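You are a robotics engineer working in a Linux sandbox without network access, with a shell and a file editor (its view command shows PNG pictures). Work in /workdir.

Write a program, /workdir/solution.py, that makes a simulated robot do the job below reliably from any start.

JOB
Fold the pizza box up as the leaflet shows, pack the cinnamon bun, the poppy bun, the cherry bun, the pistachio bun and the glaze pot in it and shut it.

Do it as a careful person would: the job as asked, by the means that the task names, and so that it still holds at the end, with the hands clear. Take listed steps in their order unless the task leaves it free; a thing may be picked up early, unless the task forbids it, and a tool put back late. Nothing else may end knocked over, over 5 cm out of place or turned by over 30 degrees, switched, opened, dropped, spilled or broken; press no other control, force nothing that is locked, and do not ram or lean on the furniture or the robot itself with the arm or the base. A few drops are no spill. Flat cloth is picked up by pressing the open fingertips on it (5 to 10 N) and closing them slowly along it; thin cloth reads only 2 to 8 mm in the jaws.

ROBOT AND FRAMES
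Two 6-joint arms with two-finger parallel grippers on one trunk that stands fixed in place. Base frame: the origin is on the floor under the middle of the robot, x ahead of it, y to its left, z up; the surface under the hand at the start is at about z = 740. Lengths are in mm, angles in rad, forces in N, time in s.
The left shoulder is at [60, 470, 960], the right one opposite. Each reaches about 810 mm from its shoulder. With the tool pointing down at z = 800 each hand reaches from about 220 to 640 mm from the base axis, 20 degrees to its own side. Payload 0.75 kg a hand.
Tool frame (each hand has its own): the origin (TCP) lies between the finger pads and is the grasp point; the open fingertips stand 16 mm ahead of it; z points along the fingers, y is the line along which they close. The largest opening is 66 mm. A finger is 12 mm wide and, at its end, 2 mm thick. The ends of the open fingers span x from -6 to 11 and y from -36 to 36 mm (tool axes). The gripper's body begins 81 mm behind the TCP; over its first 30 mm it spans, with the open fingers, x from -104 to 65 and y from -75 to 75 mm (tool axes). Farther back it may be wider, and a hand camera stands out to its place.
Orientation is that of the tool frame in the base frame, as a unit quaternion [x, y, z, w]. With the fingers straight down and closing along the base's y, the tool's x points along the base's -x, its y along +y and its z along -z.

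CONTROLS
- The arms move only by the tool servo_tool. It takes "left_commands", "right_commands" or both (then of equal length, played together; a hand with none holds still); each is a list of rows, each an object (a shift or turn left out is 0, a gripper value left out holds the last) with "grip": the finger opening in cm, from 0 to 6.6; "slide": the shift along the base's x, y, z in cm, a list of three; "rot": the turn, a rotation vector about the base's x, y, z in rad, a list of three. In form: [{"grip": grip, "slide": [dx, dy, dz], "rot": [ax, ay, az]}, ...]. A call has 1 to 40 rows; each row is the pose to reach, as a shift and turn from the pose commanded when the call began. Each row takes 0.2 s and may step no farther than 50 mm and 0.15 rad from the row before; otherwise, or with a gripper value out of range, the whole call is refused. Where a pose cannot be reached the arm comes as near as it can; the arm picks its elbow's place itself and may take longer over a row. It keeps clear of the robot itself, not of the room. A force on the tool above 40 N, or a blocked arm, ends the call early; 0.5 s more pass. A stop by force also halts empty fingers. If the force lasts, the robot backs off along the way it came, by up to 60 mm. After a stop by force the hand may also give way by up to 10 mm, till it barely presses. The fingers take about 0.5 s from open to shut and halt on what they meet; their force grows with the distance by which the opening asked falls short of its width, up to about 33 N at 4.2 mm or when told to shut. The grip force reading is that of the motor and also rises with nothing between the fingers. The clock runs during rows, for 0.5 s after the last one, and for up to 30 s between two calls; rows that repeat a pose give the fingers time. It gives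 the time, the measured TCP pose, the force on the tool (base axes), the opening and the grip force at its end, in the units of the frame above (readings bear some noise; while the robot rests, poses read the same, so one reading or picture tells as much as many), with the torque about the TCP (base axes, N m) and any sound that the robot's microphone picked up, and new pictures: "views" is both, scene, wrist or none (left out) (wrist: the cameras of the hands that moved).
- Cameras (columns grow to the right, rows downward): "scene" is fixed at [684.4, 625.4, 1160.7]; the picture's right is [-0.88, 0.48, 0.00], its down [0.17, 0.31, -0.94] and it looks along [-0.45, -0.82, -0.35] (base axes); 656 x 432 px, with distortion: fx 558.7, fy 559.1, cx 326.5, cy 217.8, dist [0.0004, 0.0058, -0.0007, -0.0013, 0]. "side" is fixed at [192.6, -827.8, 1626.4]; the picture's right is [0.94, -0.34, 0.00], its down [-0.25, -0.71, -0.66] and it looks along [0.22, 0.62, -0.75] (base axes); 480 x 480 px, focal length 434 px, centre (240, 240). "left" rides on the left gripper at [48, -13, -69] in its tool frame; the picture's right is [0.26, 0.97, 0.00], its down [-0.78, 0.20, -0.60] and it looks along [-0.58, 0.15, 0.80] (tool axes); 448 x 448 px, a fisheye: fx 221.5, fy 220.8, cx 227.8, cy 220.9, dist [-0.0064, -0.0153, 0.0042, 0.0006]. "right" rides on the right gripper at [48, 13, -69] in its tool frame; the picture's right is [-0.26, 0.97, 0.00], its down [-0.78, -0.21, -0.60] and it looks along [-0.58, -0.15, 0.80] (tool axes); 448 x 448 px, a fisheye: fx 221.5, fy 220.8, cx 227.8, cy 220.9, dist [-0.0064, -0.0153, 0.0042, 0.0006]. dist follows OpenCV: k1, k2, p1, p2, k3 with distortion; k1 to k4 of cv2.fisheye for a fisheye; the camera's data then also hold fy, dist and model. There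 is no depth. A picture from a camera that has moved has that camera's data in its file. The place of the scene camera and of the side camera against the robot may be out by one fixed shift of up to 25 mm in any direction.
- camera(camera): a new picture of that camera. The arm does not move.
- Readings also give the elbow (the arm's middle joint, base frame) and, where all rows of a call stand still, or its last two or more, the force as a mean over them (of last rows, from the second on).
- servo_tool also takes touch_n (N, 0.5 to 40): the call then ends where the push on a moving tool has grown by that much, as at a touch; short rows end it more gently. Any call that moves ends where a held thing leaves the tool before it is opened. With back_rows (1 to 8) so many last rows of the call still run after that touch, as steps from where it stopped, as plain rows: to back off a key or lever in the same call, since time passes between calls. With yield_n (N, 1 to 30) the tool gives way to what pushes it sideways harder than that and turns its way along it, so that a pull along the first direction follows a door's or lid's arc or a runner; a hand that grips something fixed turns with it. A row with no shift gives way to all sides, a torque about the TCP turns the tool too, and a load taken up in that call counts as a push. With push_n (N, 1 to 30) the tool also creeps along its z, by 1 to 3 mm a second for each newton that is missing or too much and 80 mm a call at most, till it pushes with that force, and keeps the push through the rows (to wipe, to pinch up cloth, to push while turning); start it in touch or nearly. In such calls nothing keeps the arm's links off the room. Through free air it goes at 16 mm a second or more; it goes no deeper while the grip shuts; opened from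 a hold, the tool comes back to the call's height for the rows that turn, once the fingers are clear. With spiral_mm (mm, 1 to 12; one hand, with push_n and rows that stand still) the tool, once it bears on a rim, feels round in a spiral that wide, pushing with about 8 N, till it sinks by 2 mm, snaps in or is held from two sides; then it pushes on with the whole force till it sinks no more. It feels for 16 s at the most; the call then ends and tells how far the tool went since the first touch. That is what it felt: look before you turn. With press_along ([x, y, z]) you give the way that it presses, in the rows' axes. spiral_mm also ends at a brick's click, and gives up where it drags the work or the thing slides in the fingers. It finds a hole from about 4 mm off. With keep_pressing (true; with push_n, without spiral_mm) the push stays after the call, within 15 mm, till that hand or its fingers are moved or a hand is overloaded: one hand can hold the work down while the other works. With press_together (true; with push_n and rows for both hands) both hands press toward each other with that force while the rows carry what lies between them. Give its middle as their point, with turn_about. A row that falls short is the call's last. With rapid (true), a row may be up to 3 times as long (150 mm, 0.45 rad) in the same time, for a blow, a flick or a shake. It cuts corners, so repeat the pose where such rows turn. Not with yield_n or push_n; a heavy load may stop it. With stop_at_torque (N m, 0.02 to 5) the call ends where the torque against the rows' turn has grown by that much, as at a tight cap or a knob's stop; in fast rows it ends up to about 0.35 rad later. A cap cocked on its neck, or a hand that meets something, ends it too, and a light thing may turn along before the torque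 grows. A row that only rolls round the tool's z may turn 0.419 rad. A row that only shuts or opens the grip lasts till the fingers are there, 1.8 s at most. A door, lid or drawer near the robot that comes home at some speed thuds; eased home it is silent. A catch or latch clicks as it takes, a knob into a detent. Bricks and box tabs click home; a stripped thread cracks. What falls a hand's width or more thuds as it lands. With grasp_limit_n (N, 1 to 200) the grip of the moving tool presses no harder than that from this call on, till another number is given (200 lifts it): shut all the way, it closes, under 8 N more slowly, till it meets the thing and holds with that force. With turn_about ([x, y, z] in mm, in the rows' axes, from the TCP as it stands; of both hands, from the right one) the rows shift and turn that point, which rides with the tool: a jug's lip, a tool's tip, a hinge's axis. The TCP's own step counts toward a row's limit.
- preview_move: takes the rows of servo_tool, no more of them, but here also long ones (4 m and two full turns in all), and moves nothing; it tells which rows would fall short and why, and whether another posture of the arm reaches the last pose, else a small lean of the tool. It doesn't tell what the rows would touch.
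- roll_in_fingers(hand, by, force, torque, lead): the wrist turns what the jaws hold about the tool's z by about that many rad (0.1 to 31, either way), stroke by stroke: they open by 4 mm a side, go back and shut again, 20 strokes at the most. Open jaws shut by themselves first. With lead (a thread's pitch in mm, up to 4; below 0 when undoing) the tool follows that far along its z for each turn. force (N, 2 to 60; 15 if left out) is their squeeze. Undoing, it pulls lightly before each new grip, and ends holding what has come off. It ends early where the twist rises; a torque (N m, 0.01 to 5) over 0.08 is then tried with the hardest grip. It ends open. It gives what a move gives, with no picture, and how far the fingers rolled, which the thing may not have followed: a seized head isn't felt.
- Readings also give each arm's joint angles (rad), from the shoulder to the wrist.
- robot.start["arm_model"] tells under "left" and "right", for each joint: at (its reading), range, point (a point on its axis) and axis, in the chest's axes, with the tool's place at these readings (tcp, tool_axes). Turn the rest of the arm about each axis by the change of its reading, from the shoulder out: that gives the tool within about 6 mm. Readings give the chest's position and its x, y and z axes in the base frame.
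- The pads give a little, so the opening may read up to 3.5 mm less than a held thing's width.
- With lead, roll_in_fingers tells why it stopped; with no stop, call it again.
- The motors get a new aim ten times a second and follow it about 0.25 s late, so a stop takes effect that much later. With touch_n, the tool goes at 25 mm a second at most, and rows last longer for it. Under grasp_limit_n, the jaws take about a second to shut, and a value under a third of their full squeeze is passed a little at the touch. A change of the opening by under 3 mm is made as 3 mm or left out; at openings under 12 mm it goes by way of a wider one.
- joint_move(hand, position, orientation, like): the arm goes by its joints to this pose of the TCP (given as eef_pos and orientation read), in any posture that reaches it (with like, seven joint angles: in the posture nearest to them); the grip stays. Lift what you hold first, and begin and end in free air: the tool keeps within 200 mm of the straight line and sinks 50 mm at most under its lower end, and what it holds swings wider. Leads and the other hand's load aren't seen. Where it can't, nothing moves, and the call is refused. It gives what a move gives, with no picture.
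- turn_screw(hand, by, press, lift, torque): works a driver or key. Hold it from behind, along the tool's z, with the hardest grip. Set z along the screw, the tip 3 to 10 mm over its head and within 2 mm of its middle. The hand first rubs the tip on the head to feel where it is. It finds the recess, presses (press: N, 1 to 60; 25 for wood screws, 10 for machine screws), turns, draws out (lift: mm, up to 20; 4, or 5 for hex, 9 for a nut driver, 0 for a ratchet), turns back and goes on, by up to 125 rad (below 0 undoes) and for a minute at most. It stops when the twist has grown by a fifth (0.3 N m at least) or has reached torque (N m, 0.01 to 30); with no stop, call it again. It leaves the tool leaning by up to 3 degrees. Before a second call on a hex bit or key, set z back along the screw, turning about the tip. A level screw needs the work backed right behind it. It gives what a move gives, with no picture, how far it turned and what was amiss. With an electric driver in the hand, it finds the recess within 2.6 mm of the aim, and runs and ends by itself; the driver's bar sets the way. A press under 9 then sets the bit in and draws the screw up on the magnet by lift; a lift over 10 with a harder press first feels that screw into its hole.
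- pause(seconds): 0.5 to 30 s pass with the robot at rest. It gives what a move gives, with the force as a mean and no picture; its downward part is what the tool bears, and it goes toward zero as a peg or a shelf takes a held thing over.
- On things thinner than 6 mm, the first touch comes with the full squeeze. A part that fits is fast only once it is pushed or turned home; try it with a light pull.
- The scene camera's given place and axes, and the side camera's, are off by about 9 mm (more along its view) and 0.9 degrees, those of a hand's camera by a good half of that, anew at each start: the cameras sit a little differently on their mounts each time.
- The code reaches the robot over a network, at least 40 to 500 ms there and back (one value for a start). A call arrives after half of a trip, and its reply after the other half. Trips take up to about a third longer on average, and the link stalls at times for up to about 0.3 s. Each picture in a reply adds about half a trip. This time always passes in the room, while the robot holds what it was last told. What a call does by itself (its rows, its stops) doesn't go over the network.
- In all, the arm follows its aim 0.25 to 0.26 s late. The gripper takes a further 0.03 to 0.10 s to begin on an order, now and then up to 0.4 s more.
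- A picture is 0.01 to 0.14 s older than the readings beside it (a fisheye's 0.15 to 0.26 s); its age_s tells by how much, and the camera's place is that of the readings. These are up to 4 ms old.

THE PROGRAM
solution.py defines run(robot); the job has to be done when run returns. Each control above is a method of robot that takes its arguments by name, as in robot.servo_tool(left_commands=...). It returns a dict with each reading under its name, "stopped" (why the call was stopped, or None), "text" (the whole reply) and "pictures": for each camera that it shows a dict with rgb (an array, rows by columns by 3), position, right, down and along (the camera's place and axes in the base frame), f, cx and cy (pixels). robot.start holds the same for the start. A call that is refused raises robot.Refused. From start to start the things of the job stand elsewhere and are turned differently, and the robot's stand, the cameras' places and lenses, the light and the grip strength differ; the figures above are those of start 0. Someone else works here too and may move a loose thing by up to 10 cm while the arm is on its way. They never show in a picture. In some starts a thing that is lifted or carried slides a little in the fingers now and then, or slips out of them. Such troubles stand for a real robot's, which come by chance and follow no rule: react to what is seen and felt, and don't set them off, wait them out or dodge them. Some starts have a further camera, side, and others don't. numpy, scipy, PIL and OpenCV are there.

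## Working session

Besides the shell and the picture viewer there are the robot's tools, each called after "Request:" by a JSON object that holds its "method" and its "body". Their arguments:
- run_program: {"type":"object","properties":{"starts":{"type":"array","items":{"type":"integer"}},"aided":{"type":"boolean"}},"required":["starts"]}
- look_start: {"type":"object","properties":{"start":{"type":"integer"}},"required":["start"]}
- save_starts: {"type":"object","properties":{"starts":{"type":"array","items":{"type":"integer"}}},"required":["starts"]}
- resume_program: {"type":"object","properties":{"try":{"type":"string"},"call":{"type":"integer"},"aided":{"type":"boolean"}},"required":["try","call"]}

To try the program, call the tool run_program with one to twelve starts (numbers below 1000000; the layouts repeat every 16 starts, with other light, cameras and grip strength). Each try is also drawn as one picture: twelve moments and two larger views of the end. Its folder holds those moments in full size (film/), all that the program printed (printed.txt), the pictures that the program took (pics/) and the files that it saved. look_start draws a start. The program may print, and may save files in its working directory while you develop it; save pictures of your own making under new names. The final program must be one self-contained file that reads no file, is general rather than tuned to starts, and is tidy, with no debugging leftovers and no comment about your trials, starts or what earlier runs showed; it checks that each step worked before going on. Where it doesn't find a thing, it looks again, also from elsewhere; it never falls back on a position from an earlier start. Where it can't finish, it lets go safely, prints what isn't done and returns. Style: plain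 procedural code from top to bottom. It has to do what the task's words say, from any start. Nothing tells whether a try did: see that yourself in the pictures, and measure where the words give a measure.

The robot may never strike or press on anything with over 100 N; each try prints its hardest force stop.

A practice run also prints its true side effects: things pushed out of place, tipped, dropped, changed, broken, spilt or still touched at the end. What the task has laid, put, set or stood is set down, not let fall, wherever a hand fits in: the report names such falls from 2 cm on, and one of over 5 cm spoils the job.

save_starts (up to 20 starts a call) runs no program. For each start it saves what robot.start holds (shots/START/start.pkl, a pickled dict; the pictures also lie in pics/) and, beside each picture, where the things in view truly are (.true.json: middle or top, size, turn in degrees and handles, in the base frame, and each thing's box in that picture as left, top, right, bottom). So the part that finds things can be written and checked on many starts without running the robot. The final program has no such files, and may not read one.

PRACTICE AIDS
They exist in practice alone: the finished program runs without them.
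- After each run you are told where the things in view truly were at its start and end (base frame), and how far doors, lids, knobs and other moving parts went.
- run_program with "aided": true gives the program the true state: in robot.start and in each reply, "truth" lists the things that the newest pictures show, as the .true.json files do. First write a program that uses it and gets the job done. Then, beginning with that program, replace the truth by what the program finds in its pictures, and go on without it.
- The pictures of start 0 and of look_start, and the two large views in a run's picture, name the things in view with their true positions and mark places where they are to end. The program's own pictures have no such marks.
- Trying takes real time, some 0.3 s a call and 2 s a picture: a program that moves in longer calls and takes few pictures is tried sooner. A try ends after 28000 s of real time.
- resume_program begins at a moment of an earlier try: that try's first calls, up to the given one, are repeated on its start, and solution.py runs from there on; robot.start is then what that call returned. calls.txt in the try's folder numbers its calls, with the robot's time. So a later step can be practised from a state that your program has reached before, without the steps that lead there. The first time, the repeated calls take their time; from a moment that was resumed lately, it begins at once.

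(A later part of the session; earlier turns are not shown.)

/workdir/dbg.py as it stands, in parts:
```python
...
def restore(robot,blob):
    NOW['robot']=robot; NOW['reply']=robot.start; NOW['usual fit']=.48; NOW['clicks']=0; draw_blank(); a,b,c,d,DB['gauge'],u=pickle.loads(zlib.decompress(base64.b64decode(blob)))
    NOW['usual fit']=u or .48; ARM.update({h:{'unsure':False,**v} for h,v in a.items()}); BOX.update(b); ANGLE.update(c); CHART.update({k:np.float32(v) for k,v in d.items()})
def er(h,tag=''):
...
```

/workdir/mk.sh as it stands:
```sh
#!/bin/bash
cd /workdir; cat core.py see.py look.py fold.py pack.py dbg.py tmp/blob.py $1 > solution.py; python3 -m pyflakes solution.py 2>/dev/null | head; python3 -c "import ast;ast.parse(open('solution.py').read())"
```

```bash
cd /workdir && cat fold.py
```

```text
# Flaps that are raised off the table: the middle of the crease, the way the flap points, its width, and the places
# along the crease where a hand may take it.
FLAPS = {"right side": ((91.5, 0), (1, 0), 53.0, (0, -40, 40)), "left side": ((-91.5, 0), (-1, 0), 53.0, (0, -40, 40)),
         "right wing": ((87, 258), (1, 0), 44.5, (0, -25, 25)), "left wing": ((-87, 258), (-1, 0), 44.5, (0, -25, 25)),
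         "flap": ((0, 333.4), (0, 1), 44.3, (0, -35, 35)),
         "wall top": ((0, -149.5), (0, -1), 56.0, (0,)), "front wall": ((0, -96.5), (0, -1), 56.0, (0, -25, -50))}


def finger_at(point, R, offset, grip=None, force=None):
    """The step that puts the jaws' lowest corner, offset mm along their closing line, at a point."""
    return step(point - R @ [3.5 - 5 * np.tanh(12 * R[2, 0]), offset, 0], R, grip, force)


def flap_step(hold, tilt, u, z, offset, grip=None, press=0.0):
    """The hand tilts inward over a flap's crease. The point of the jaws that lies offset mm inward of their middle
    is u mm outside the crease and z mm over the table."""
    name, flip, lean, along = hold
    (x, y), (dx, dy) = FLAPS[name][:2]
    out = box_way(dx, dy)
    R = tool_axes(np.sin(tilt) * out - np.cos(tilt) * UP, flip * out) @ rot_y(lean)
    return finger_at(on_box(x + along * dy, y + along * dx, z) + u * out, R, -flip * offset, grip, -press * UP)


def bite_poses(top):
    return [(-0.08, -5, 70, 33), (-0.08, -5, 3, 33)] + [(t, -18, 3, 30) for t in (top / 3, top / 1.5, top)]


def pinch_poses(top):
    return [(0, 25, 65, 0), (0, 25, 10, 0)] + [(t, -r * np.sin(t), r * np.cos(t), 0) for t, r in ((0, 28), (top / 2, 28), (top, 28), (top - 0.8, 85))]


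def flap_hold(name, poses, hand="right"):
    """The best way for a hand to go through these poses at a flap, and its leeway."""
    best = (-np.inf, -1.0, None)
    for lean, along, flip in product((0, -0.17, 0.17, -0.35, 0.35, -0.5, 0.5), FLAPS[name][3], (1, -1)):
        hold, cost = (name, flip, lean, along), 0.15 * abs(lean) + abs(along) / 2000
        if best[0] <= 0.12 - cost:
            room = leeway(hand, (flap_step(hold, *pose) for pose in poses))
            best = max(best, (min(room, 0.12) - cost, room, hold))
    return best[2], best[1]


def come_down(pose, grip, clear=20):
    """Brings the right hand to just over a pose, trims it there and lowers it."""
    travel("right", pose[0] + clear * UP, pose[1], grip, TABLE + 110)
    settle("right")
    move("right", pose[0], speed=50)


def tilt_at(name):
    along = true_pose("right")[1][:, 2]
    return np.arctan2(along @ box_way(*FLAPS[name][1]), -along[2])


def outer_height(name):
    tip, R = true_pose("right")
    return tip[2] + np.sign(R[:, 1] @ box_way(*FLAPS[name][1])) * R[2, 1] * ARM["right"]["width"] / 2


def bite(name, squeeze):
    """The outer finger slides over the table up to the flap's edge, the inner one stands on the card inside the crease,
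    and the hand squeezes and tilts, which lifts the edge; then it lets the flap spring back."""
    arm, size, angle = ARM["right"], FLAPS[name][2], max(ANGLE[name], 0)
    flat = angle < np.radians(6)
    top = np.radians(33 if flat else 48)
    hold = flap_hold(name, bite_poses(top))[0]
    reach = size * np.cos(angle) + 2 * np.sin(angle)
    width = min(OPEN, reach + 13)
    inset, level = width - reach, -0.04

    def sliding(u, press):
        return flap_step(hold, -0.085, reach + u, 0, -width / 2, width, press)

    def standing(tilt, w, grip, press):
        return flap_step(hold, tilt, -inset - 5, CARD, w / 2, grip, press)
    come_down(sliding(8, 3), width, 15 + size * np.sin(angle))
    follow({"right": [sliding(u, 3) for u in (8, 8, 5, 2, -1, -4, -5)] + [sliding(-5, 18)] * 2})
    if flat:
        ground = outer_height(name)
        for _ in range(4):
            follow({"right": [standing(level, width, width, 20)] * 2})
            gap = outer_height(name) - ground
            note("g%.1f" % gap)
            if gap > 0.15:
                level -= (gap - 0.2) / width
                break
            level += 0.015
    follow({"right": [standing(level, width, width, 20)] * 2 + [standing(level, width - 1, width - 12, 21)] * 4}, grasp_limit_n=squeeze)
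    note("c%.0f" % (arm["width"] - width))
    inside = np.clip(arm["width"] + 1.5 - reach, 1, inset)
    tilts = np.r_[-0.02, 0.02, np.linspace(0, top, int(top / 0.08) + 1)[1:]]
    rise = np.minimum(np.sin(angle) + (3 + inside * np.sin(tilts)) / size, 0.8)
    widths = size * np.sqrt(1 - rise ** 2) + inside * np.cos(tilts)
    widths += np.linspace(arm["width"] - widths[0], -3 * top, len(tilts))
    follow({"right": [standing(t, w, w - 9 - 8 * t, 21 - 8 * t) for t, w in zip(tilts, widths)]})
    if arm["width"] > widths[-1] - 9 or not flat:
        wait(4)
    note("t%.0f" % (arm["width"] - widths[-1]), name)
    tilt = tilt_at(name)
    follow({"right": [standing(tilt, w, w, 6) for w in np.linspace(arm["width"], OPEN, 5)] + [standing(tilt, OPEN, OPEN, 6)]
            + [flap_step(hold, tilt * (1 - u), (inset + 12) * min(2 * u, 1) - inset - 5, CARD + 24 * u, OPEN / 2) for u in np.linspace(0, 1, 8)]})
    move("right", arm["aim"][0] + 50 * UP)


def pinch_over(name, top):
    """Stands a half raised flap upright between the fingers and holds it bent far inward, so that it springs back to upright."""
    arm, size, angle = ARM["right"], FLAPS[name][2], ANGLE[name]
    hold, overlap = flap_hold(name, pinch_poses(top))[0], 0.34 * size
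    high = max(0.9 * size + 2 - overlap, 30)
    low = np.clip(size * np.sin(angle) + 2 - overlap, CARD + 1, high)
    inner, outer = (low - 3) / np.tan(angle) - 2, size * np.cos(angle) + 2
    middle = (inner + outer) / 2
    come_down(flap_step(hold, 0, middle, low, 0), abs(outer - inner) + 16, overlap + 15)
    follow({"right": [flap_step(hold, 0, middle, low, 0, 0)] * 3
            + [flap_step(hold, 0, middle * (1 - u), low + (high - low) * u, 0, 0) for u in np.linspace(0, 1, 9)[1:]]
            + [flap_step(hold, 0, 0, high, 0, 0)] * 2 + [flap_step(hold, 0, 0, high - 2, 0, 0, 6)] * 2}, grasp_limit_n=200)
    note("r%.1f" % arm["width"], name)
    radius = true_pose("right")[0][2] - TABLE - 1.5

    def pinched(t, press):
        return flap_step(hold, t, -radius * np.sin(t), 1.5 + radius * np.cos(t), 0, 0, press)
    if 0.8 < arm["width"] < 4:
        follow({"right": [pinched(t, 6) for t in np.linspace(0, top, 10)] + [pinched(top, 6)]})
        wait(7)
        note("o", name)
        follow({"right": [pinched(t, 2) for t in np.linspace(tilt_at(name), top - 0.8, 7)]})
        ANGLE[name] = 0.635 * (top + 1.4)
    move("right", arm["aim"][0], grip=30 if arm["width"] < 4 else OPEN, hold=3)
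    move("right", arm["aim"][0] - 60 * arm["aim"][1][:, 2])


def ear_step(corner, flip, degrees, width, z=CARD, press=0.0):
    """One finger stands on the floor inside a corner; the other is swung round it, from outside the side wall inward.
    The hand first leans back, so that the standing finger props the side wall, and at the end away from that wall."""
    sx, sy = corner

    def ahead(a):
        return box_way(-sx * np.sin(np.radians(a)), sy * np.cos(np.radians(a)))
    way, bias = ahead(degrees - 90), 0.08 * flip * sx * sy
    lean = np.interp(degrees, (75, 150), (-0.1, 0.27)) + bias
    upright = np.interp(-bias, (-0.1, 0.27), (75, 150))
    R = tool_axes(0.06 * way - np.tan(lean) * ahead(degrees) - UP, flip * way)
    point = on_box(65.5 * sx, 51.7 * sy, z) - 5 * (1 - np.tanh(12 * lean)) * ahead(upright)
    return finger_at(point, R, -flip * width / 2, width if width > 3 else 0, -press * UP)


EAR_SWEEP = [(a, np.interp(a, (66, 80, 95, 120, 135, 150), (66, 57, 44, 25, 14, 2))) for a in range(30, 151, 6)]


def ear_hold(corner):
    return max((leeway("right", [ear_step(corner, flip, *EAR_SWEEP[0], 75)] + [ear_step(corner, flip, *s) for s in EAR_SWEEP[::2]]), flip)
               for flip in (1, -1))[::-1]


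def fold_ear(corner):
    arm = ARM["right"]
    flip, room = ear_hold(corner)
    travel("right", *ear_step(corner, flip, *EAR_SWEEP[0], 75)[:2], OPEN, TABLE + 90)
    settle("right")
    follow({"right": line(arm["aim"], ear_step(corner, flip, *EAR_SWEEP[0]), 70) + [ear_step(corner, flip, *EAR_SWEEP[0], press=18)] * 2})
    for i in range(0, len(EAR_SWEEP), 4):
        follow({"right": [ear_step(corner, flip, *s, press=20) for s in EAR_SWEEP[i:i + 4]]}, grasp_limit_n=200)
    wait(5)
    note("e", corner)
    follow({"right": [ear_step(corner, flip, *s, press=12) for s in ((144, 11), (138, 19), (132, 27), (126, 34), (120, 41), (114, 47), (108, 53))]})
    move("right", arm["aim"][0] + 75 * UP)


def drag_box(at):
    """Presses the fingertips on the box's floor and draws it over the table to a new place."""
    old = BOX["at"].copy()
    count = int(np.linalg.norm(at - old) / 12) + 1

    def plan(closing, lean, spot):
        R = tool_axes(-UP, box_way(*closing)) @ rot_y(lean)
        path = [finger_at(old + (at - old) * u + box_way(0, spot, CARD), R, 0, 20, -18 * UP) for u in np.arange(count + 1) / count]
        return min(leeway("right", path[::3] + path[-1:]), 0.12) - 0.15 * abs(lean) - spot / 2000, path
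    path = max((plan(closing, lean, spot) for closing in ((1, 0), (-1, 0), (0, 1), (0, -1))
                for lean in (0, -0.3, 0.3) for spot in (0, 50)), key=lambda rated: rated[0])[1]
    come_down(path[0], 20)
    follow({"right": path[:1] * 2 + path + path[-1:]})
    move("right", path[-1][0] + 70 * UP)
    BOX["at"] = at


def slide_box(walls, at, yaw):
    """Takes one of these standing walls between the fingers and slides the box over the table to a new place."""
    old, old_yaw = BOX["at"].copy(), BOX["yaw"]
    count = int(max(np.linalg.norm(at - old) / 14, abs(yaw - old_yaw) / 0.04)) + 1

    def plan(hold):
        path, tilt = [], ANGLE[hold[0]] + 0.05 - np.pi / 2
        for u in np.arange(count + 1) / count:
            BOX["at"], BOX["yaw"] = old + (at - old) * u, old_yaw + (yaw - old_yaw) * u
            path.append(flap_step(hold, tilt, -28 * np.sin(tilt), 28 * np.cos(tilt), 0, 0))
        return min(leeway("right", path[::3] + path[-1:]), 0.12) - 0.15 * abs(hold[2]) - abs(hold[3]) / 2000, path
    path = max((plan((name, flip, lean, along)) for name in walls for lean in (0, -0.3, 0.3) for along in FLAPS[name][3] for flip in (1, -1)),
               key=lambda rated: rated[0])[1]
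    tip, R = path[0][:2]
    travel("right", tip - 45 * R[:, 2], R, 40, TABLE + 110)
    settle("right")
    move("right", tip, speed=70)
    follow({"right": [path[0]] * 4 + path + path[-1:]}, grasp_limit_n=200)
    move("right", path[-1][0], grip=30, hold=2)
    move("right", path[-1][0] - 50 * path[-1][1][:, 2])


def room_at(needs, gap, at, yaw):
    """The least margin, in mm, with the box at these places. A need is a kind and a point of the box: the right or the
    left hand has to reach it, the table has to be under it, or it has to be clear; the card keeps a gap from other things."""
    def spots(points):
        return at[:, None] + np.array(points, float) @ rot_z(yaw).T
    index = np.arange(0, len(BLANK["panel"]), 3)
    card = (mark_points(index, np.zeros(len(index))) - BOX["at"]) @ rot_z(BOX["yaw"])
    margins = [charted("clear", spots(card)) - gap + 15 * (card[:, 2] > 20), charted("inside", spots([(80, -80, 0), (80, 80, 0), (0, 240, 0)]))]
    for kind, x, y in needs:
        spot = spots([(x, y, 0)])
        reach = np.hypot(spot[..., 0] - 60, spot[..., 1] - (470 if kind == "left" else -470))
        margins.append(615 - reach if kind == "left" else np.min([590 - reach, reach - 230, spot[..., 0] - 205], 0) if kind == "right" else charted(kind, spot))
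    return np.hstack(margins).min(1)


def best_place(needs, gap, ease, turnable, pull):
    """The place and turn that leave the most room and ease, drawn toward the left shoulder by pull, on a way that is clear."""
    old, rates = dict(BOX), []
    places = np.stack(np.meshgrid(np.arange(300, 540, 6.0), np.arange(-420, 60, 6.0), [TABLE]), -1).reshape(-1, 3)
    yaws = np.pi + np.radians(np.arange(-18, 25, 6)) if turnable else np.array([old["yaw"]])
    cramped = min(room_at([], 3, old["at"][None], old["yaw"])[0], 0)
    for yaw in yaws:
        way = np.min([room_at([], 3, old["at"] + (places - old["at"]) * u, old["yaw"] + (yaw - old["yaw"]) * u) for u in (0.25, 0.5, 0.75)], 0)
        rates.append(np.minimum(room_at(needs, gap, places, yaw), 5 if pull else 40) + 3 * np.minimum(way - cramped, 0) - 25 * abs(yaw - np.pi)
                     - 0.02 * np.linalg.norm(places - old["at"], axis=1) - pull * np.linalg.norm(places[:, :2] - SHOULDER["left"], axis=1))
    rates, tried = np.array(rates), []
    while len(tried) < 80 and rates.max() > max(tried, default=[-np.inf])[0]:
        i, j = np.unravel_index(rates.argmax(), rates.shape)
        BOX.update(at=places[j], yaw=yaws[i])
        tried.append((rates[i, j] + 250 * min(ease() - 0.12, 0), i, j))
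        rates[np.hypot(100 * (yaws - yaws[i])[:, None], np.linalg.norm(places - places[j], axis=1)) < 17] = -np.inf
    BOX.update(old)
    return places[max(tried)[2]].copy(), yaws[max(tried)[1]]


def make_room(name, needs, gap, ease, enough=0.0, pull=0.0):
    """Moves the box, if it has too little room or the arms too little ease for the next piece of work, and looks at the
    named panel again."""
    for _ in range(3):
        walls = [wall for wall in ("right side", "left side") if ANGLE[wall] > 1.1]
        room = room_at(needs, gap, BOX["at"][None], BOX["yaw"])[0]
        if room > enough and ease() > 0.04 and (abs(BOX["yaw"] - np.pi) < 0.45 or not walls):
            return
        at, yaw = best_place(needs, gap, ease, bool(walls), pull)
        note("[room %.0f,%.2f>%.0f to %d,%d y%.0f]" % (room, ease(), room_at(needs, gap, at[None], yaw)[0], at[0], at[1], np.degrees(yaw)))
        if np.linalg.norm(at - BOX["at"]) < 10 and abs(yaw - BOX["yaw"]) < 0.06:
            return
        if walls:
            attempt(slide_box, walls, at, yaw)
        else:
            attempt(drag_box, at)
        look_at(name, {})


def raise_flap(name, least, top, squeeze):
    """Works at a flap, by the means that suits its angle, till it keeps at least that many degrees. A pinch tilts it top
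    degrees past upright; the squeeze of the bites grows for as long as they don't lift it."""
    crease, out, size = np.array(FLAPS[name][0]), np.array(FLAPS[name][1]), FLAPS[name][2]
    needs = [("right", *crease), ("right", *crease + 0.6 * size * out), ("inside", *crease + (size + 14) * out), ("clear", *crease + (size + 36) * out)]
    enough, force, top = 0, squeeze, np.radians(top)
    look_at(name, {name: (0, 30)})
    for _ in range(16):
        low = ANGLE[name] < np.radians(29)
        make_room(name, needs, 18, lambda: min(flap_hold(name, poses)[1] for poses in [pinch_poses(top)] + low * [bite_poses(0.84)]), enough)
        enough = 0 if (attempt(bite, name, force) if low else attempt(pinch_over, name, top)) else 35
        look_at(name)
        if ANGLE[name] > np.radians(least):
            return
        force = min(1.13 * force, 16) if ANGLE[name] < np.radians(6) else squeeze
        least -= 0 if low else 0.4
    raise Stuck("the %s does not stay up" % name)


def turn_ear_in(name):
    corner, enough = (1 if "right" in name else -1, 1 if "back" in name else -1), 0
    needs = [("right", 65 * corner[0], 52 * corner[1]), ("clear", 150 * corner[0], 80 * corner[1])]
    look_at(name, {name: (-9, 30)})
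    for _ in range(5):
        make_room(name, needs, 8, lambda: ear_hold(corner)[1], enough)
        enough = 0 if attempt(fold_ear, corner) else 35
        look_at(name, {name: (-9, 105), PANELS[name][0]: (60, 96)})
        if ANGLE[name] > np.radians(72):
            return
    raise Stuck("the %s does not stay in" % name)


def floor_hold():
    """The step in which the right hand's fingertips hold the box's floor down, leaning back over the lid, and its leeway."""
    rated = []
    for lean in (0.5, 0.35):
        R = tool_axes(box_way(0, -np.sin(lean), -np.cos(lean)), box_way(1, 0))
        pose = finger_at(on_box(0, 5, CARD), R if R[:, 0] @ box_way(0, -1) > 0 else R @ rot_z(np.pi), 0, 40, -18 * UP)
        rated.append((pose, leeway("right", [pose])))
    return max(rated, key=lambda hold: min(hold[1], 0.1))


def lifting(wall, grip=0, back=0):
    """The jaws hold the inner wall near its edge, while the front wall stands at that angle."""
    way = min(wall + ANGLE["wall top"], 1.71)
    return way - np.pi / 2, 53 * np.cos(wall) + (38 + back) * np.cos(way), 1.5 + 53 * np.sin(wall) + (38 + back) * np.sin(way), 0, grip


def ploughing(wall, gap=0, back=0):
    """The back of the inner finger lies under the top of the front wall, which stands at that angle."""
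    slant = np.interp(wall, (0.6, 1.1), (0.62, 0.8))
    face = slant - 0.35
    offset = 3.5 + gap + max(0, 9 * np.sin(wall + face - np.pi / 2))
    u = 55 * np.cos(wall) + (back - 9) * np.sin(face) + offset * np.cos(face)
    z = 1.5 + 55 * np.sin(wall) + (back - 9) * np.cos(face) - offset * np.sin(face)
    return -slant, u, z, 7, 14, 0


def folding(degrees):
    """The outer finger props the upright front wall; the inner one has brought the inner wall round by that angle from flat."""
    slope, tilt, lever = np.radians(degrees), np.interp(degrees, (150, 215), (0.8, 0)), np.interp(degrees, (180, 250), (25, 39))
    u = -6.5 + lever * np.cos(slope) + 1.5 * np.sin(slope)
    z = np.interp(degrees, (145, 190), (58, 54)) + lever * np.sin(slope) - 1.5 * np.cos(slope)
    width = (1.5 - u) / np.cos(tilt)
    return -tilt, u, z, width / 2, width, np.interp(degrees, (165, 220), (0, 6))


CLIMB = [(3, 50, 14), (3, 54, 14), (1.5, 57, 17), (-2, 60, 20), (-6, 62, 23), (-10, 64, 26), (-14, 66, 29), (-18, 68, 32), (-22, 70, 36), (-26, 71, 40)]


def roll_hold():
    return flap_hold("front wall", [lifting(0, back=45), lifting(0), lifting(1.25), ploughing(0.6, 12, 50), ploughing(0.6, 12)]
                     + [folding(degrees) for degrees in (150, 180, 215, 250)] + [(0, 1.5, 65, -15)], "left")


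def left_through(hold, poses, **options):
    follow({"left": [flap_step(hold, *pose) for pose in poses]}, **options)


def left_to(hold, over, pose, grip):
    travel("left", *flap_step(hold, *over)[:2], grip, TABLE + 130)
    settle("left")
    move("left", flap_step(hold, *pose)[0], speed=60)


def crease_front(hold):
    """Takes the inner wall, which stands up from the front wall, and lifts that far enough to keep a slope."""
    arm, angle = ARM["left"], ANGLE["front wall"]
    left_to(hold, lifting(angle, back=45), lifting(angle), 34)
    left_through(hold, [lifting(angle)] * 5, grasp_limit_n=200)
    note("w%.1f" % arm["width"], "roll")
    if not 0.8 < arm["width"] < 4:
        raise Hindered
    left_through(hold, [lifting(wall) for wall in np.linspace(angle, 1.25, 20)])
    wait(5)
    note("", "roll")
    left_through(hold, [lifting(wall) for wall in np.linspace(1.25, 0.7, 7)])
    ANGLE["front wall"] = 0.6
    move("left", arm["aim"][0], grip=34, hold=2)
    move("left", arm["aim"][0] - 40 * arm["aim"][1][:, 2])
    note("", "roll")


def fold_inner_wall(hold):
    """Pushes the front wall upright, climbs over it with one finger and folds the inner wall down over the ears."""
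    angle = ANGLE["front wall"]
    left_to(hold, ploughing(angle, 12, 50), ploughing(angle, 8), 14)
    path = [ploughing(wall) for wall in np.linspace(angle, np.pi / 2, 12)]
    path += [(-0.8, u, z, width / 2, width, 0) for u, z, width in CLIMB] + [folding(degrees) for degrees in range(150, 251, 5)]
    for i in range(0, len(path), 4):
        left_through(hold, path[i:i + 4], grasp_limit_n=200)
        note("F%.0f:" % NOW["reply"]["left_force"][2], "roll")


def stroke_home(hold):
    """Closes the fingers on the double wall and strokes it down, harder each time, till its tabs click into the floor."""
    arm = ARM["left"]
    for squeeze in (9, 12, 15):
        for width in (18, 15, 12, 9, 7, 7):
            left_through(hold, [(0, 1.5, 16, -max(width, arm["width"] - 2) / 2, min(width, arm["width"]) - 2, 3)] * 3, grasp_limit_n=200)
            note("w%.1f g%.0f:" % (arm["width"], NOW["reply"]["left_gripper_force"]), "roll")
            if arm["width"] < 10:
                break
        left_through(hold, [(0, 1.5, 16, -4.5, 0, 3)] * 3 + [(0, 1.5, z, -4.5, 0, 2 * squeeze) for z in (16, 14, 12, 10, 8, 8)], grasp_limit_n=squeeze)
        note("S w%.1f z%.1f F%.0f " % (arm["width"], true_pose("left")[0][2] - TABLE, NOW["reply"]["left_force"][2]), "roll")
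        left_through(hold, [(0, 1.5, 9, -width / 2, width, 2) for width in (9, 14, 14, 18, 22)])
        note("", "heard")
        if NOW["clicks"] >= 2:
            break
    left_through(hold, [(0, 1.5, 12, -13, 30)] * 2 + [(0, 1.5, z, -11, 30) for z in (30, 48, 66)])


def roll_over():
    """The right hand holds the floor down while the left one does what is left to do at the front wall."""
    hold, pose = roll_hold()[0], floor_hold()[0]
    come_down(pose, 40, 30)
    follow({"right": [pose] * 3})
    if ANGLE["front wall"] < np.radians(25):
        crease_front(hold)
    if ANGLE["front wall"] < np.radians(80):
        fold_inner_wall(hold)
    else:
        left_to(hold, (0, 1.5, 75, -12), (0, 1.5, 16, -12), 36)
    stroke_home(hold)
    move("right", ARM["right"]["aim"][0] + 90 * UP)


def calibrate_left():
    """Calibrates the left hand against the box, which has to stay where the right hand saw it."""
    for _ in range(3):
        before = BOX["at"].copy()
        good = calibrate(use_hand("left"), (-120, 0), 12)
        look_at("front wall", {})
        if good and np.linalg.norm(BOX["at"] - before) < 6:
            return
    raise Stuck("the left hand's camera can't be made to agree with the right one's")


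def lock_front():
    needs = [("left", 50, -96.5), ("clear", 50, -160), ("clear", 0, -160), ("right", 0, 5)]
    NOW["clicks"] = 0
    for tries in range(4):
        make_room("front wall", needs, 0, lambda: min(roll_hold()[1], floor_hold()[1]), 20)
        if tries == 0:
            calibrate_left()
            checkpoint("roll2")
        attempt(roll_over)
        if NOW["clicks"] >= 2:
            ANGLE.update({name: np.pi / 2 for name in PANELS if "front" in name or "side" in name or name in family("wall top")})
        look_at("front wall", {"front wall": (0, 96), "wall top": (40, 105), "inner wall": (0, 105)} if NOW["clicks"] < 2 else {"front wall": (40, 96)})
        if NOW["clicks"] >= 2 and ANGLE["front wall"] > np.radians(82):
            return
    raise Stuck("the front wall's tabs don't click home")
```

```bash
cd /workdir && cat pack.py; cat res.py; cat nt.sh
```

```text
BUN, POT = 27.0, 21.5
GOODS = {"cinnamon bun": BUN, "poppy bun": BUN, "cherry bun": BUN, "pistachio bun": BUN, "glaze pot": POT}
SLOTS = dict(zip(GOODS, ((41, 42), (-41, 42), (-41, -40), (41, -40), (0, 1))))
# The logarithms of a filling's red, green and blue, less those of the dough.
FILLINGS = {"cinnamon bun": (-0.67, -0.8, -0.45), "poppy bun": (-1.1, -0.87, -0.25),
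            "cherry bun": (-0.4, -0.9, -0.45), "pistachio bun": (-0.5, -0.13, -0.17)}
THINGS = {}
SPOKES = np.array([(np.cos(a), np.sin(a), 0) for a in np.arange(32) * np.pi / 16])


def round_rates(view, feet, radius, slack):
    """How well a picture shows a bun, or the pot, standing at each of these places, from -1 to 1. A bun is yellower than
    all around it; the pot's lid is a white ring round a yellow label."""
    green, blue = view["logs"][..., 1], np.where(view["free"] > 0, view["logs"][..., 2], np.nan)

    def ring(image, height, size):
        at = pixels(view, feet[:, None] + height * UP + np.asarray(size)[..., None] * SPOKES)
        return cv2.remap(np.float32(image), np.float32(at), None, cv2.INTER_LINEAR, borderValue=np.nan)

    def rate(contrast):
        return np.nansum(np.tanh(contrast), axis=1) / np.maximum(np.isfinite(contrast).sum(1), 18)
    if radius == POT:
        label, white, around = ([ring(image, 29, size) for image in (blue, green - blue)] for size in (14.5 - slack / 2, 19.0, 22.5 + slack))
        return rate(np.min([white[0] - label[0] - 0.15, label[1] - white[1], white[0] - around[0]], 0) / 0.25)
    sight = feet + 12 * UP - eye(view)[1]
    outline = np.hypot(BUN, 15 * (sight / sight[:, 2:]) @ SPOKES.T)
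    return rate((ring(green - blue, 12, outline - slack) - ring(green - blue, 12, outline + slack)) / 0.25)


def spot_round(views, radius, centre, span, heights, most=1):
    """The likeliest places of such a thing within span of a point, standing at one of these heights, each with its rating."""
    def grid(middle, reach, stride, levels):
        steps = np.arange(-reach, reach + 1e-6, stride)
        return np.stack(np.meshgrid(middle[0] + steps, middle[1] + steps, levels), -1).reshape(-1, 3)

    def rates(feet, slack):
        return np.mean([round_rates(view, feet, radius, slack) for view in views], 0)
    feet, found = grid(centre, span, 3, [np.mean(heights)]), []
    rough = rates(feet, 4.5)
    for _ in range(most):
        near = grid(feet[rough.argmax()], 5, 0.5, heights)
        rough[np.linalg.norm(feet - feet[rough.argmax()], axis=1) < 1.5 * radius] = -1
        fine = rates(near, 2.5)
        weights = np.exp((fine - fine.max()) / 0.02) * (near[:, 2] == near[fine.argmax(), 2])
        found.append((fine.max(), weights @ near / weights.sum()))
    return found


def filling(view, foot):
    """The colour of a bun's middle against that of its dough."""
    def colours(sizes):
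        at = pixels(view, foot + np.concatenate([size * SPOKES + (28 - size ** 2 / 50) * UP for size in sizes]))
        return np.stack([sample(channel, at) for channel in np.moveaxis(view["logs"], -1, 0)], -1)
    middle = colours(np.arange(1, 7.1))
    return np.median(middle[middle[:, 0].argsort()[:24]], 0) - np.median(colours(np.arange(8, 21, 2)), 0)


def in_box(point):
    return np.abs((point - BOX["at"]) @ rot_z(BOX["yaw"]))[:2].max() < 88


def find_goods(near):
    """Looks for the goods whose places aren't known, first near a point, then all over the table, and closely at each."""
    def taken(foot):
        return any(np.linalg.norm((foot - other)[:2]) < GOODS[name] + 12 for name, other in THINGS.items())
    for target in [near, BOX["at"]] + [np.array([x, y, TABLE]) for y in (130, 300, -30, -330) for x in (370, 520)]:
        hand = use_hand("left" if target[1] > 0 else "right")
        wide = take_views(hand, target, [np.zeros(3)], 280)
        for radius in (BUN, POT):
            for rate, foot in spot_round(wide, radius, target, 180, [TABLE + 6], 5) if wide else []:
                missing = [name for name in GOODS if GOODS[name] == radius and name not in THINGS]
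                if rate < 0.3 or not missing or taken(foot):
                    continue
                hand = use_hand("left" if foot[1] > 0 else "right")
                away = np.r_[unit(foot[:2] - SHOULDER[hand]), 0]
                views = take_views(hand, foot, [0.1 * away + side * np.cross(away, UP) for side in (0.42, -0.42)], 180)
                if views:
                    rate, foot = spot_round(views, radius, foot, 9, [TABLE + CARD] if in_box(foot) else [TABLE, TABLE + 10])[0]
                    note("{%.2f" % rate)
                    if rate > 0.5 and not taken(foot):
                        colour = np.mean([filling(view, foot) for view in views], 0)
                        THINGS[min(missing, key=lambda name: np.linalg.norm(colour - FILLINGS.get(name, 0)))] = foot
                        note("}", ("thing", foot))
        if len(THINGS) == len(GOODS):
            return
    raise Stuck("not to be found: " + ", ".join(name for name in GOODS if name not in THINGS))


def confirm(hand, name, foot):
    """Tells whether the hand's camera shows the thing about there. If so its place is noted, otherwise forgotten."""
    rate, THINGS[name] = spot_round([photograph(hand)], GOODS[name], foot, 6, [foot[2]])[0]
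    note("(%.2f %.1f,%.1f)" % (rate, *(THINGS[name] - foot)[:2]), ("thing", THINGS[name]))
    if rate < 0.4:
        del THINGS[name]
    return name in THINGS


def hand_points(width):
    """Points all over the outside of a hand, in tool axes from its fingertips."""
    fingers = [(x, s * (width / 2 + y), -d) for d in range(0, 81, 5) for s in (1, -1)
               for x in np.linspace(-1.5 - 0.49 * d, 8.5 + 0.2 * d, 3) for y in (0, 2 + 0.364 * d)]
    rail = [(x, y, -89) for x in (-20, 20) for y in range(-77, 78, 7)]
    camera = [(x, y, -84) for x in range(40, 65, 6) for y in (-30, 0, 30)]
    back = [(x, y, -110) for x in range(-106, -40, 6) for y in (-25, 25)]
    return np.array(fingers + rail + camera + back, float)


def clearance(points, names):
    """How far points keep from the box's walls, its lid's flaps and these goods."""
    x, y, z = ((points - BOX["at"]) @ rot_z(BOX["yaw"])).T
    walls = np.maximum(np.abs(np.maximum(np.abs(x) - 91.5, np.abs(y - 1) - 92)) - 2, z - 56)
    front = np.max([np.abs(x) - 93, np.abs(y + 93) - 5, z - 57], axis=0)
    lid = np.max([np.abs(x) - 90, 156 - y, y - 336, z - 47], axis=0)
    goods = []
    for name in names:
        aside, up = np.linalg.norm(points[:, :2] - THINGS[name][:2], axis=1) - GOODS[name], points[:, 2] - THINGS[name][2] - 29
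        goods.append(np.max([aside, up, 0.7 * (aside + up + 7 * (GOODS[name] == BUN))], axis=0))
    return np.min([walls, front, lid] + goods)


def round_grasp(name, foot, heading, lean):
    """The pose in which the pads meet a round thing a little over its middle."""
    R = tool_axes(-UP, (np.cos(heading), np.sin(heading), 0)) @ rot_y(lean)
    return foot + (16 if GOODS[name] == BUN else 20) * UP + R @ [-3.5, 0, 8], R


def rate_grasps(name, foot, width):
    """For each hand and lean, how well the best heading suits a thing that stands there, and that heading."""
    body, rated = hand_points(width), {}
    for lean in (0.0, -0.15, 0.15, -0.3, 0.3, -0.42, 0.42):
        headings = BOX["yaw"] + np.radians(np.arange(0, 360, 15))
        poses = [round_grasp(name, foot, heading, lean) for heading in headings]
        room = [min(clearance(tip + body @ R.T, set(THINGS) - {name}) + 2, 8) / 80 for tip, R in poses]
        for hand in ARM:
            rates = [min(free, leeway(hand, [(tip, R), (tip + 75 * UP, R)])) for free, (tip, R) in zip(room, poses)]
            rates = [rate - 0.003 * abs(joints_for(hand, *pose)[5]) if rate > -1 else rate for rate, pose in zip(rates, poses)]
            rated[hand, lean] = max(zip(rates, headings))
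    return rated


def best_carry(pick, place):
    """The rating, hand, lean and two headings of the best way from one rated place to another."""
    return max((min(pick[key][0], place[key][0]) - 0.02 * abs(key[1]),) + key + (pick[key][1], place[key][1]) for key in pick)


def next_carry(name, goal, spots):
    """Where to set a thing down next and how: at its goal, or else at a spot from which the other hand can take it there."""
    pick, place = rate_grasps(name, THINGS[name], OPEN), rate_grasps(name, goal, 2 * GOODS[name] + 5)
    ways = [(best_carry(pick, place)[0] + 0.02, tuple(goal), best_carry(pick, place))]
    for spot in spots if ways[0][0] < 0.04 else []:
        if all(np.linalg.norm((foot - spot)[:2]) > GOODS[other] + GOODS[name] + 10 for other, foot in THINGS.items()):
            there = rate_grasps(name, spot, OPEN)
            ways.append((min(best_carry(pick, there)[0], best_carry(there, place)[0]), tuple(spot), best_carry(pick, there)))
    rate, spot, way = max(ways)
    note("[%s %s %.3f l%.2f]" % (name[:3], way[1][0], rate, way[2]))
    if rate < -0.06:
        raise Stuck("the %s can't be reached" % name)
    return (np.array(spot),) + way[1:]


def carry(name, foot, hand, lean, pick_heading, place_heading):
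    """Takes a thing gently to a new place. Afterwards it is among THINGS only if it is seen to stand there."""
    arm, radius = ARM[use_hand(hand)], GOODS[name]

    def lower(tip, heights):
        for height in heights:
            move(hand, tip + height * UP, speed=50)
            settle(hand, 1.5, 2)
    tip, R = round_grasp(name, THINGS[name], pick_heading, lean)
    travel(hand, tip + 45 * UP, R, OPEN, TABLE + 95)
    settle(hand)
    if not confirm(hand, name, THINGS[name]):
        return
    stand = THINGS.pop(name)
    tip, (goal, R_goal) = round_grasp(name, stand, pick_heading, lean)[0], round_grasp(name, foot, place_heading, lean)
    lifted, over = tip + (TABLE + 70 - stand[2]) * UP, goal + (TABLE + 70 - foot[2]) * UP
    lower(tip, (20, 0))
    follow({hand: [step(tip, R, 46 if radius == BUN else 0)] * 9}, grasp_limit_n=200 if radius == BUN else 8)
    note("w%.1f g%.1f" % (arm["width"], NOW["reply"][hand + "_gripper_force"]))
    if not 34 < arm["width"] < 50:
        raise Hindered
    follow({hand: line((tip, R), (lifted, R), 70) + line((lifted, R), (over, R_goal), 100)}, carrying=True)
    settle(hand)
    lower(goal, (28, 8))
    move(hand, goal - 0.5 * UP, speed=20)
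    follow({hand: [step(*arm["aim"], 2 * radius + 7)] * 4})
    move(hand, over, speed=90)
    move(hand, over, grip=OPEN)
    confirm(hand, name, foot)


def pack():
    """Puts the goods in the box in their order, each in its slot, till all are there."""
    seen = on_box(0, -250)
    spots = [on_box(x, y, CARD) for x, y in ((41, -40), (-41, -40), (0, -40))]
    for _ in range(30):
        if len(THINGS) < len(GOODS):
            find_goods(seen)
        astray = [name for name in GOODS if np.linalg.norm((THINGS[name] - on_box(*SLOTS[name]))[:2]) > 8]
        if not astray:
            return
        name = astray[0]
        spots += [] if in_box(THINGS[name]) else [THINGS[name]]
        note("\n")
        seen = THINGS[name]
        attempt(carry, name, *next_carry(name, on_box(*SLOTS[name], CARD), spots))
    raise Stuck("the box could not be packed")


def lid_point(back, lid, s, d):
    """The point s mm along the lid and d mm off its inner face, at these angles of the back wall and the lid."""
    total = back + lid
    return on_box(0, 96.5 + 53.2 * np.cos(back) + s * np.cos(total) - d * np.sin(total),
                  1.5 + 53.2 * np.sin(back) + s * np.sin(total) + d * np.cos(total))


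def shoehorn(share, out=0.0):
    """The jaws round the front wall lean outward, so that the back of the inner finger guides the lid's flap in."""
    width = 11 + 5.5 * share
    return -0.55 * share, 1.8 + 0.52 * out, 44 - 3 * share + 0.85 * out, -width / 2, width


def front_hold():
    return flap_hold("front wall", [(0, -3.4, 100, 0), (0, -3.4, 37, 0), shoehorn(1), shoehorn(1, 50)], "left")


def lid_lift():
    """The steps by which the right hand, holding a wing, swings lid and back wall up, and their leeway."""
    def plan(side):
        inward, path = ANGLE["right wing" if side > 0 else "left wing"] - np.pi / 2, []
        for back in np.radians(np.arange(0, 73, 4)):
            tilt = 0.28 * back
            across = box_way(side * np.cos(inward), -np.sin(inward) * np.sin(back), np.sin(inward) * np.cos(back))
            along = box_way(0, np.sin(tilt), -np.cos(tilt))
            R = tool_axes(along - across * (along @ across), across)
            R = R if R[:, 0] @ box_way(0, 1) > 0 else R @ rot_z(np.pi)
            path.append(step(lid_point(back, 0, 115, 32) + box_way(side * (87 - 32 * np.sin(inward)), 0) + R @ [-3.5, 0, 8], R, 0))
        return path, leeway("right", path)
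    return max((plan(side) for side in (1, -1)), key=lambda rated: rated[1])


def crease_back_wall():
    """Takes a wing lightly, so that it can turn between the fingers, and swings the lid up; it keeps a slope afterwards."""
    path = lid_lift()[0]
    come_down(path[0], 30, 35)
    follow({"right": path[:1] * 7 + path}, grasp_limit_n=8)
    note('lift', 'lid')
    wait(5)
    follow({"right": path[::-1][:10]})
    move("right", ARM["right"]["aim"][0], grip=25, hold=3)
    move("right", ARM["right"]["aim"][0] + 75 * UP)
    ANGLE["back wall"] = 0.37


def lid_push(total, gap=0.0, press=0.0):
    """The closed fingers stand against the outside of the lid; back wall and lid make that angle together.
    While the lid is steep they push low on it, or the box would tip."""
    degrees = np.degrees(total)
    tilt = np.radians(np.interp(degrees, (30, 100, 180), (45, 38, 15)))
    R = tool_axes(box_way(0, -np.sin(tilt), -np.cos(tilt)), box_way(1, 0))
    R = R if R[:, 0] @ box_way(0, -1) > 0 else R @ rot_z(np.pi)
    back, way = min(total, np.pi / 2), max(total, np.pi / 2 - tilt + 0.19)
    inset = np.interp(degrees, (85, 112, 150, 180), (20, 85, 85, 60))
    point = lid_point(back, total - back, 183.7, -1.5 - gap) - inset * box_way(0, np.cos(way), np.sin(way))
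    corner = np.interp(total + tilt, np.radians((170, 190)), (8.5, -1.5))
    return step(point - corner * R[:, 0], R, 0, -press * UP)


def lid_ease():
    return min(front_hold()[1], lid_lift()[1], leeway("right", [lid_push(total, 10) for total in np.linspace(0.3, np.pi, 8)]))


def swing_lid():
    """The left hand holds the front wall and then guides the flap in, while the right one pushes the lid over from behind."""
    hold, gripping = front_hold()[0], (0, -3.4, 37, 0)
    use_hand("left")
    left_to(hold, (0, -3.4, 75, 0), gripping, 30)
    left_through(hold, [gripping + (0,)] * 5 + [gripping + (0, 5)] * 2, grasp_limit_n=200)
    if not 5 < ARM["left"]["width"] < 14:
        raise Hindered
    if ANGLE["back wall"] < 0.2:
        crease_back_wall()
        look_at("lid", {"back wall": (0, 60), "lid": (-9, 20)}, True)
    start = ANGLE["back wall"] + ANGLE["lid"]
    if start < 0.2:
        raise Hindered
    tip, R = lid_push(start, 10)[:2]
    behind = tip + box_way(0, 45, 0)
    travel("right", behind, R, 0, behind[2] + 90)
    move("right", tip, speed=60)
    follow({"right": [lid_push(total) for total in np.linspace(start, np.radians(118), 34)]})
    note('118', 'lid')
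    left_through(hold, [gripping] * 2 + [gripping + (11,)] * 3 + [shoehorn(share) for share in np.linspace(0, 1, 8)] + [shoehorn(1)] * 2)
    for low, high in ((118, 135), (135, 145), (145, 155), (155, 163), (163, 172)):
        follow({"right": [lid_push(total) for total in np.radians(np.linspace(low, high, 7)[1:])]})
        note(str(high), 'lid')
    follow({"right": [lid_push(np.radians(172), press=5)] * 3})
    left_through(hold, [shoehorn(1, out) for out in (0.1, 5, 10, 20, 35, 50)])
    note('out', 'lid')


def shut_lid():
    if ANGLE["lid"] < np.radians(66):
        swing_lid()
    else:
        come_down(lid_push(np.radians(172)), 0, 70)
    follow({"right": [lid_push(total, press=5) for total in np.radians(np.linspace(172, 180, 6))] + [lid_push(np.pi, press=10)] * 3})
    note('press', 'lid')
    wait(6)
    move("right", ARM["right"]["aim"][0] + 30 * UP, speed=30)
    note('off', 'lid')
    move("right", ARM["right"]["aim"][0] + 100 * UP, speed=80)


def close_box():
    needs = [("clear", x, -125) for x in (-90, 0, 90)]
    look_at("front wall", {})
    for _ in range(4):
        if ANGLE["back wall"] < 0.2:
            make_room("front wall", needs, 5, lid_ease, -15)
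        attempt(shut_lid)
        hand, sprung = use_hand("right"), dict(ANGLE)
        ANGLE.update({name: np.pi / 2 for name in PANELS if name != "floor"})
        note("", ("look", "floor"))
        if not track(take_views(hand, on_box(0, -40, 50), (box_way(0.7, -0.3), box_way(-0.7, -0.3))), {"lid": (66, 93)}):
            ANGLE.update(sprung)
            look_at("lid", {"back wall": (0, 75), "lid": (-6, 60)})
        if ANGLE["lid"] > np.radians(86):
            return
    raise Stuck("the lid does not stay shut")
# res.py run tag : prints call number, writes tmp/blob.py
import sys,glob,pickle,base64
cp=pickle.load(open(sorted(glob.glob('runs/%s*/cp.pkl'%sys.argv[1]))[0],'rb'))
print({k:v[0] for k,v in cp.items()})
open('tmp/blob.py','w').write('BLOB=%r\n'%base64.b64encode(cp[sys.argv[2]][1]).decode())
#!/bin/bash
# nt.sh dir [grep pattern] : compact notes
cat $1/notes.txt | tr -d '\n' | sed 's/CP /\nCP /g; s/ e-\?[0-3]\.[0-9],-\?[0-3]\.[0-9],-\?[0-1]\.[0-9]//g; s/the force on the tool passed its limit at//g; s/(the readings are from after the stop); the comman[a-z]*//g' | sed "s/ f[0-9]*\/1 / /g" | grep -E "${2:-.}"
```

```bash
cd /workdir && sed -i "s/NOW\['usual fit'\]=u or .48;/NOW['usual fit']=float(u) if isinstance(u,(float,np.floating)) else .48;/" dbg.py && ./mk.sh tmp/r.py && grep -n "usual fit" dbg.py | cut -c1-120; wc -c tmp/blob.py
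```

```text
83:    DB['cp'][tag]=DB['calls'],zlib.compress(pickle.dumps((ARM,BOX,ANGLE,{k:np.float16(v) for k,v in CHART.items()},DB
86:    NOW['robot']=robot; NOW['reply']=robot.start; NOW['usual fit']=.48; NOW['clicks']=0; draw_blank(); a,b,c,d,DB['ga
87:    NOW['usual fit']=float(u) if isinstance(u,(float,np.floating)) else .48; ARM.update({h:{'unsure':False,**v} for h
61692 tmp/blob.py
```

Request:
{"method": "resume_program", "body": {"try": "070_start19", "call": 838, "aided": true}}

```text
start 19: the program ran to its end; ended at 1986 s after 162 calls; force stops 0; side effects: bun pistachio was dropped, not set down; picture: runs/073_start19/film.png
truly, at the start (base frame, mm): pizza box middle [392.0, -210.0, 741.0], turned -167.0 degrees; cinnamon bun middle [327.0, 106.0, 762.0]; pizza box inside top [392.0, -212.0, 743.0], turned -167.0 degrees; poppy bun middle [328.0, 196.0, 762.0]; cherry bun middle [418.0, 105.0, 762.0]; pistachio bun middle [418.0, 195.0, 762.0]; glaze pot middle [507.0, 105.0, 764.0], turned -90.0 degrees; dark serving board middle [418.0, 150.0, 745.0], turned -90.0 degrees; pizza box front wall middle [364.0, -90.0, 741.0], turned to -0.0 degrees (shut 90.0, open 0.0); pizza box right front ear middle [249.0, -118.0, 741.0], turned to -0.0 degrees (shut 90.0, open 0.0); pizza box wall top middle [357.0, -61.0, 741.0], turned to -0.0 degrees (shut 90.0, open 0.0); pizza box right side middle [277.0, -237.0, 741.0], turned to 0.0 degrees (shut 90.0, open 0.0); pizza box inner wall middle [350.0, -33.0, 741.0], turned to 0.0 degrees (shut 90.0, open 0.0); pizza box left front ear middle [479.0, -64.0, 741.0], turned to -0.0 degrees (shut 90.0, open 0.0); pizza box left side middle [507.0, -183.0, 741.0], turned to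 0.0 degrees (shut 90.0, open 0.0); pizza box back wall middle [420.0, -330.0, 741.0], turned to -0.0 degrees (shut 90.0, open 0.0)
truly, at the end (base frame, mm): pizza box middle [310.0, -48.0, 741.0], turned -179.0 degrees; cinnamon bun middle [268.0, -89.0, 755.0]; pizza box inside top [310.0, -50.0, 743.0], turned -179.0 degrees; poppy bun middle [351.0, -88.0, 755.0]; cherry bun middle [349.0, -6.0, 755.0]; pistachio bun middle [267.0, -5.0, 755.0]; glaze pot middle [305.0, -48.0, 757.0], turned 136.0 degrees; pizza box lid middle [310.0, -53.0, 791.0], turned to 91.7 degrees (shut 90.0, open 0.0); pizza box right lid wing middle [223.0, -52.0, 770.0], turned to 88.1 degrees (shut 90.0, open 0.0); pizza box right side middle [219.0, -50.0, 768.0], turned to 90.2 degrees (shut 90.0, open 0.0); pizza box right back ear middle [250.0, -143.0, 768.0], turned to 89.9 degrees (shut 90.0, open 0.0); pizza box back wall middle [312.0, -145.0, 768.0], turned to 90.3 degrees (shut 90.0, open 0.0); pizza box wall top middle [309.0, 45.0, 795.0], turned to 82.4 degrees (shut 90.0, open 0.0); pizza box left back ear middle [374.0, -140.0, 768.0], turned to 89.9 degrees (shut 90.0, open 0.0); pizza box right front ear middle [247.0, 44.0, 768.0], turned to 89.6 degrees (shut 90.0, open 0.0); pizza box inner wall middle [309.0, 41.0, 769.0], turned to 96.7 degrees (shut 90.0, open 0.0)
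truly, parts that move: pizza box front wall turns from 90 (shut) to 0 (open) degrees: -0 at the start, -0 to 90.1 on the way, 89.5 at the end; pizza box right front ear turns from 90 (shut) to 0 (open) degrees: -0 at the start, -0 to 89.6 on the way, 89.6 at the end; pizza box wall top turns from 90 (shut) to 0 (open) degrees: -0 at the start, -0 to 82.4 on the way, 82.4 at the end; pizza box right side turns from 90 (shut) to 0 (open) degrees: 0 at the start, 0 to 91.1 on the way, 90.2 at the end; pizza box inner wall turns from 90 (shut) to 0 (open) degrees: 0 at the start, 0 to 99 on the way, 96.7 at the end; pizza box left front ear turns from 90 (shut) to 0 (open) degrees: -0 at the start, -0 to 89.7 on the way, 89.6 at the end; pizza box left side turns from 90 (shut) to 0 (open) degrees: 0 at the start, 0 to 91.5 on the way, 89.8 at the end; pizza box back wall turns from 90 (shut) to 0 (open) degrees: -0 at the start, -0.3 to 90.5 on the way, 90.3 at the end
```

```bash
cd /workdir && ./nt.sh runs/073_start19; ls runs/073_start19; cat runs/073_start19/printed.txt | head -20
```

```text
|rw 84(83) [room 23,-0.11>42 to 384,-72 y180] | (('right wing', 1, 0, 0), np.float64(0.11426876692402005))r1.8=91 o=147 |rw 89(88) |lw 85(84) (('left wing', -1, 0.35, 0), np.float64(0.3925622975925568))r1.8=90 o=144 |lw 87(86) [room 31,0.22>8 to 300,-54 y180] | f90/2 [room 7,0.19>8 to 300,-54 y180] 
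CP lid call 74 t=1789 box 297,-54 y181 | f91/2 lift:0/9/84/88/85 |bw 16(22) l 8(-2) f87/7 e-0.8,5.3,-0.1 118:90/30/83/88/86 135:90/43/83/88/87 145:90/53/83/88/88 155:90/61/84/88/88 163:90/70/98/88/88 172:90/80/103/88/88 out:90/82/95/88/88 press:90/92/89/88/88 off:90/92/88/88/88 |l 86(92) press:90/92/89/88/88 off:90/92/89/88/88 |l 86(92) press:90/92/89/88/88 off:90/92/88/88/88 |l 85(92) press:90/92/88/88/88 off:90/92/89/88/88 |l 86(92) STUCK the lid does not stay shut
calls.txt
cp.pkl
film
film.png
log.pkl
notes.txt
pics
printed.txt
solution.py
```

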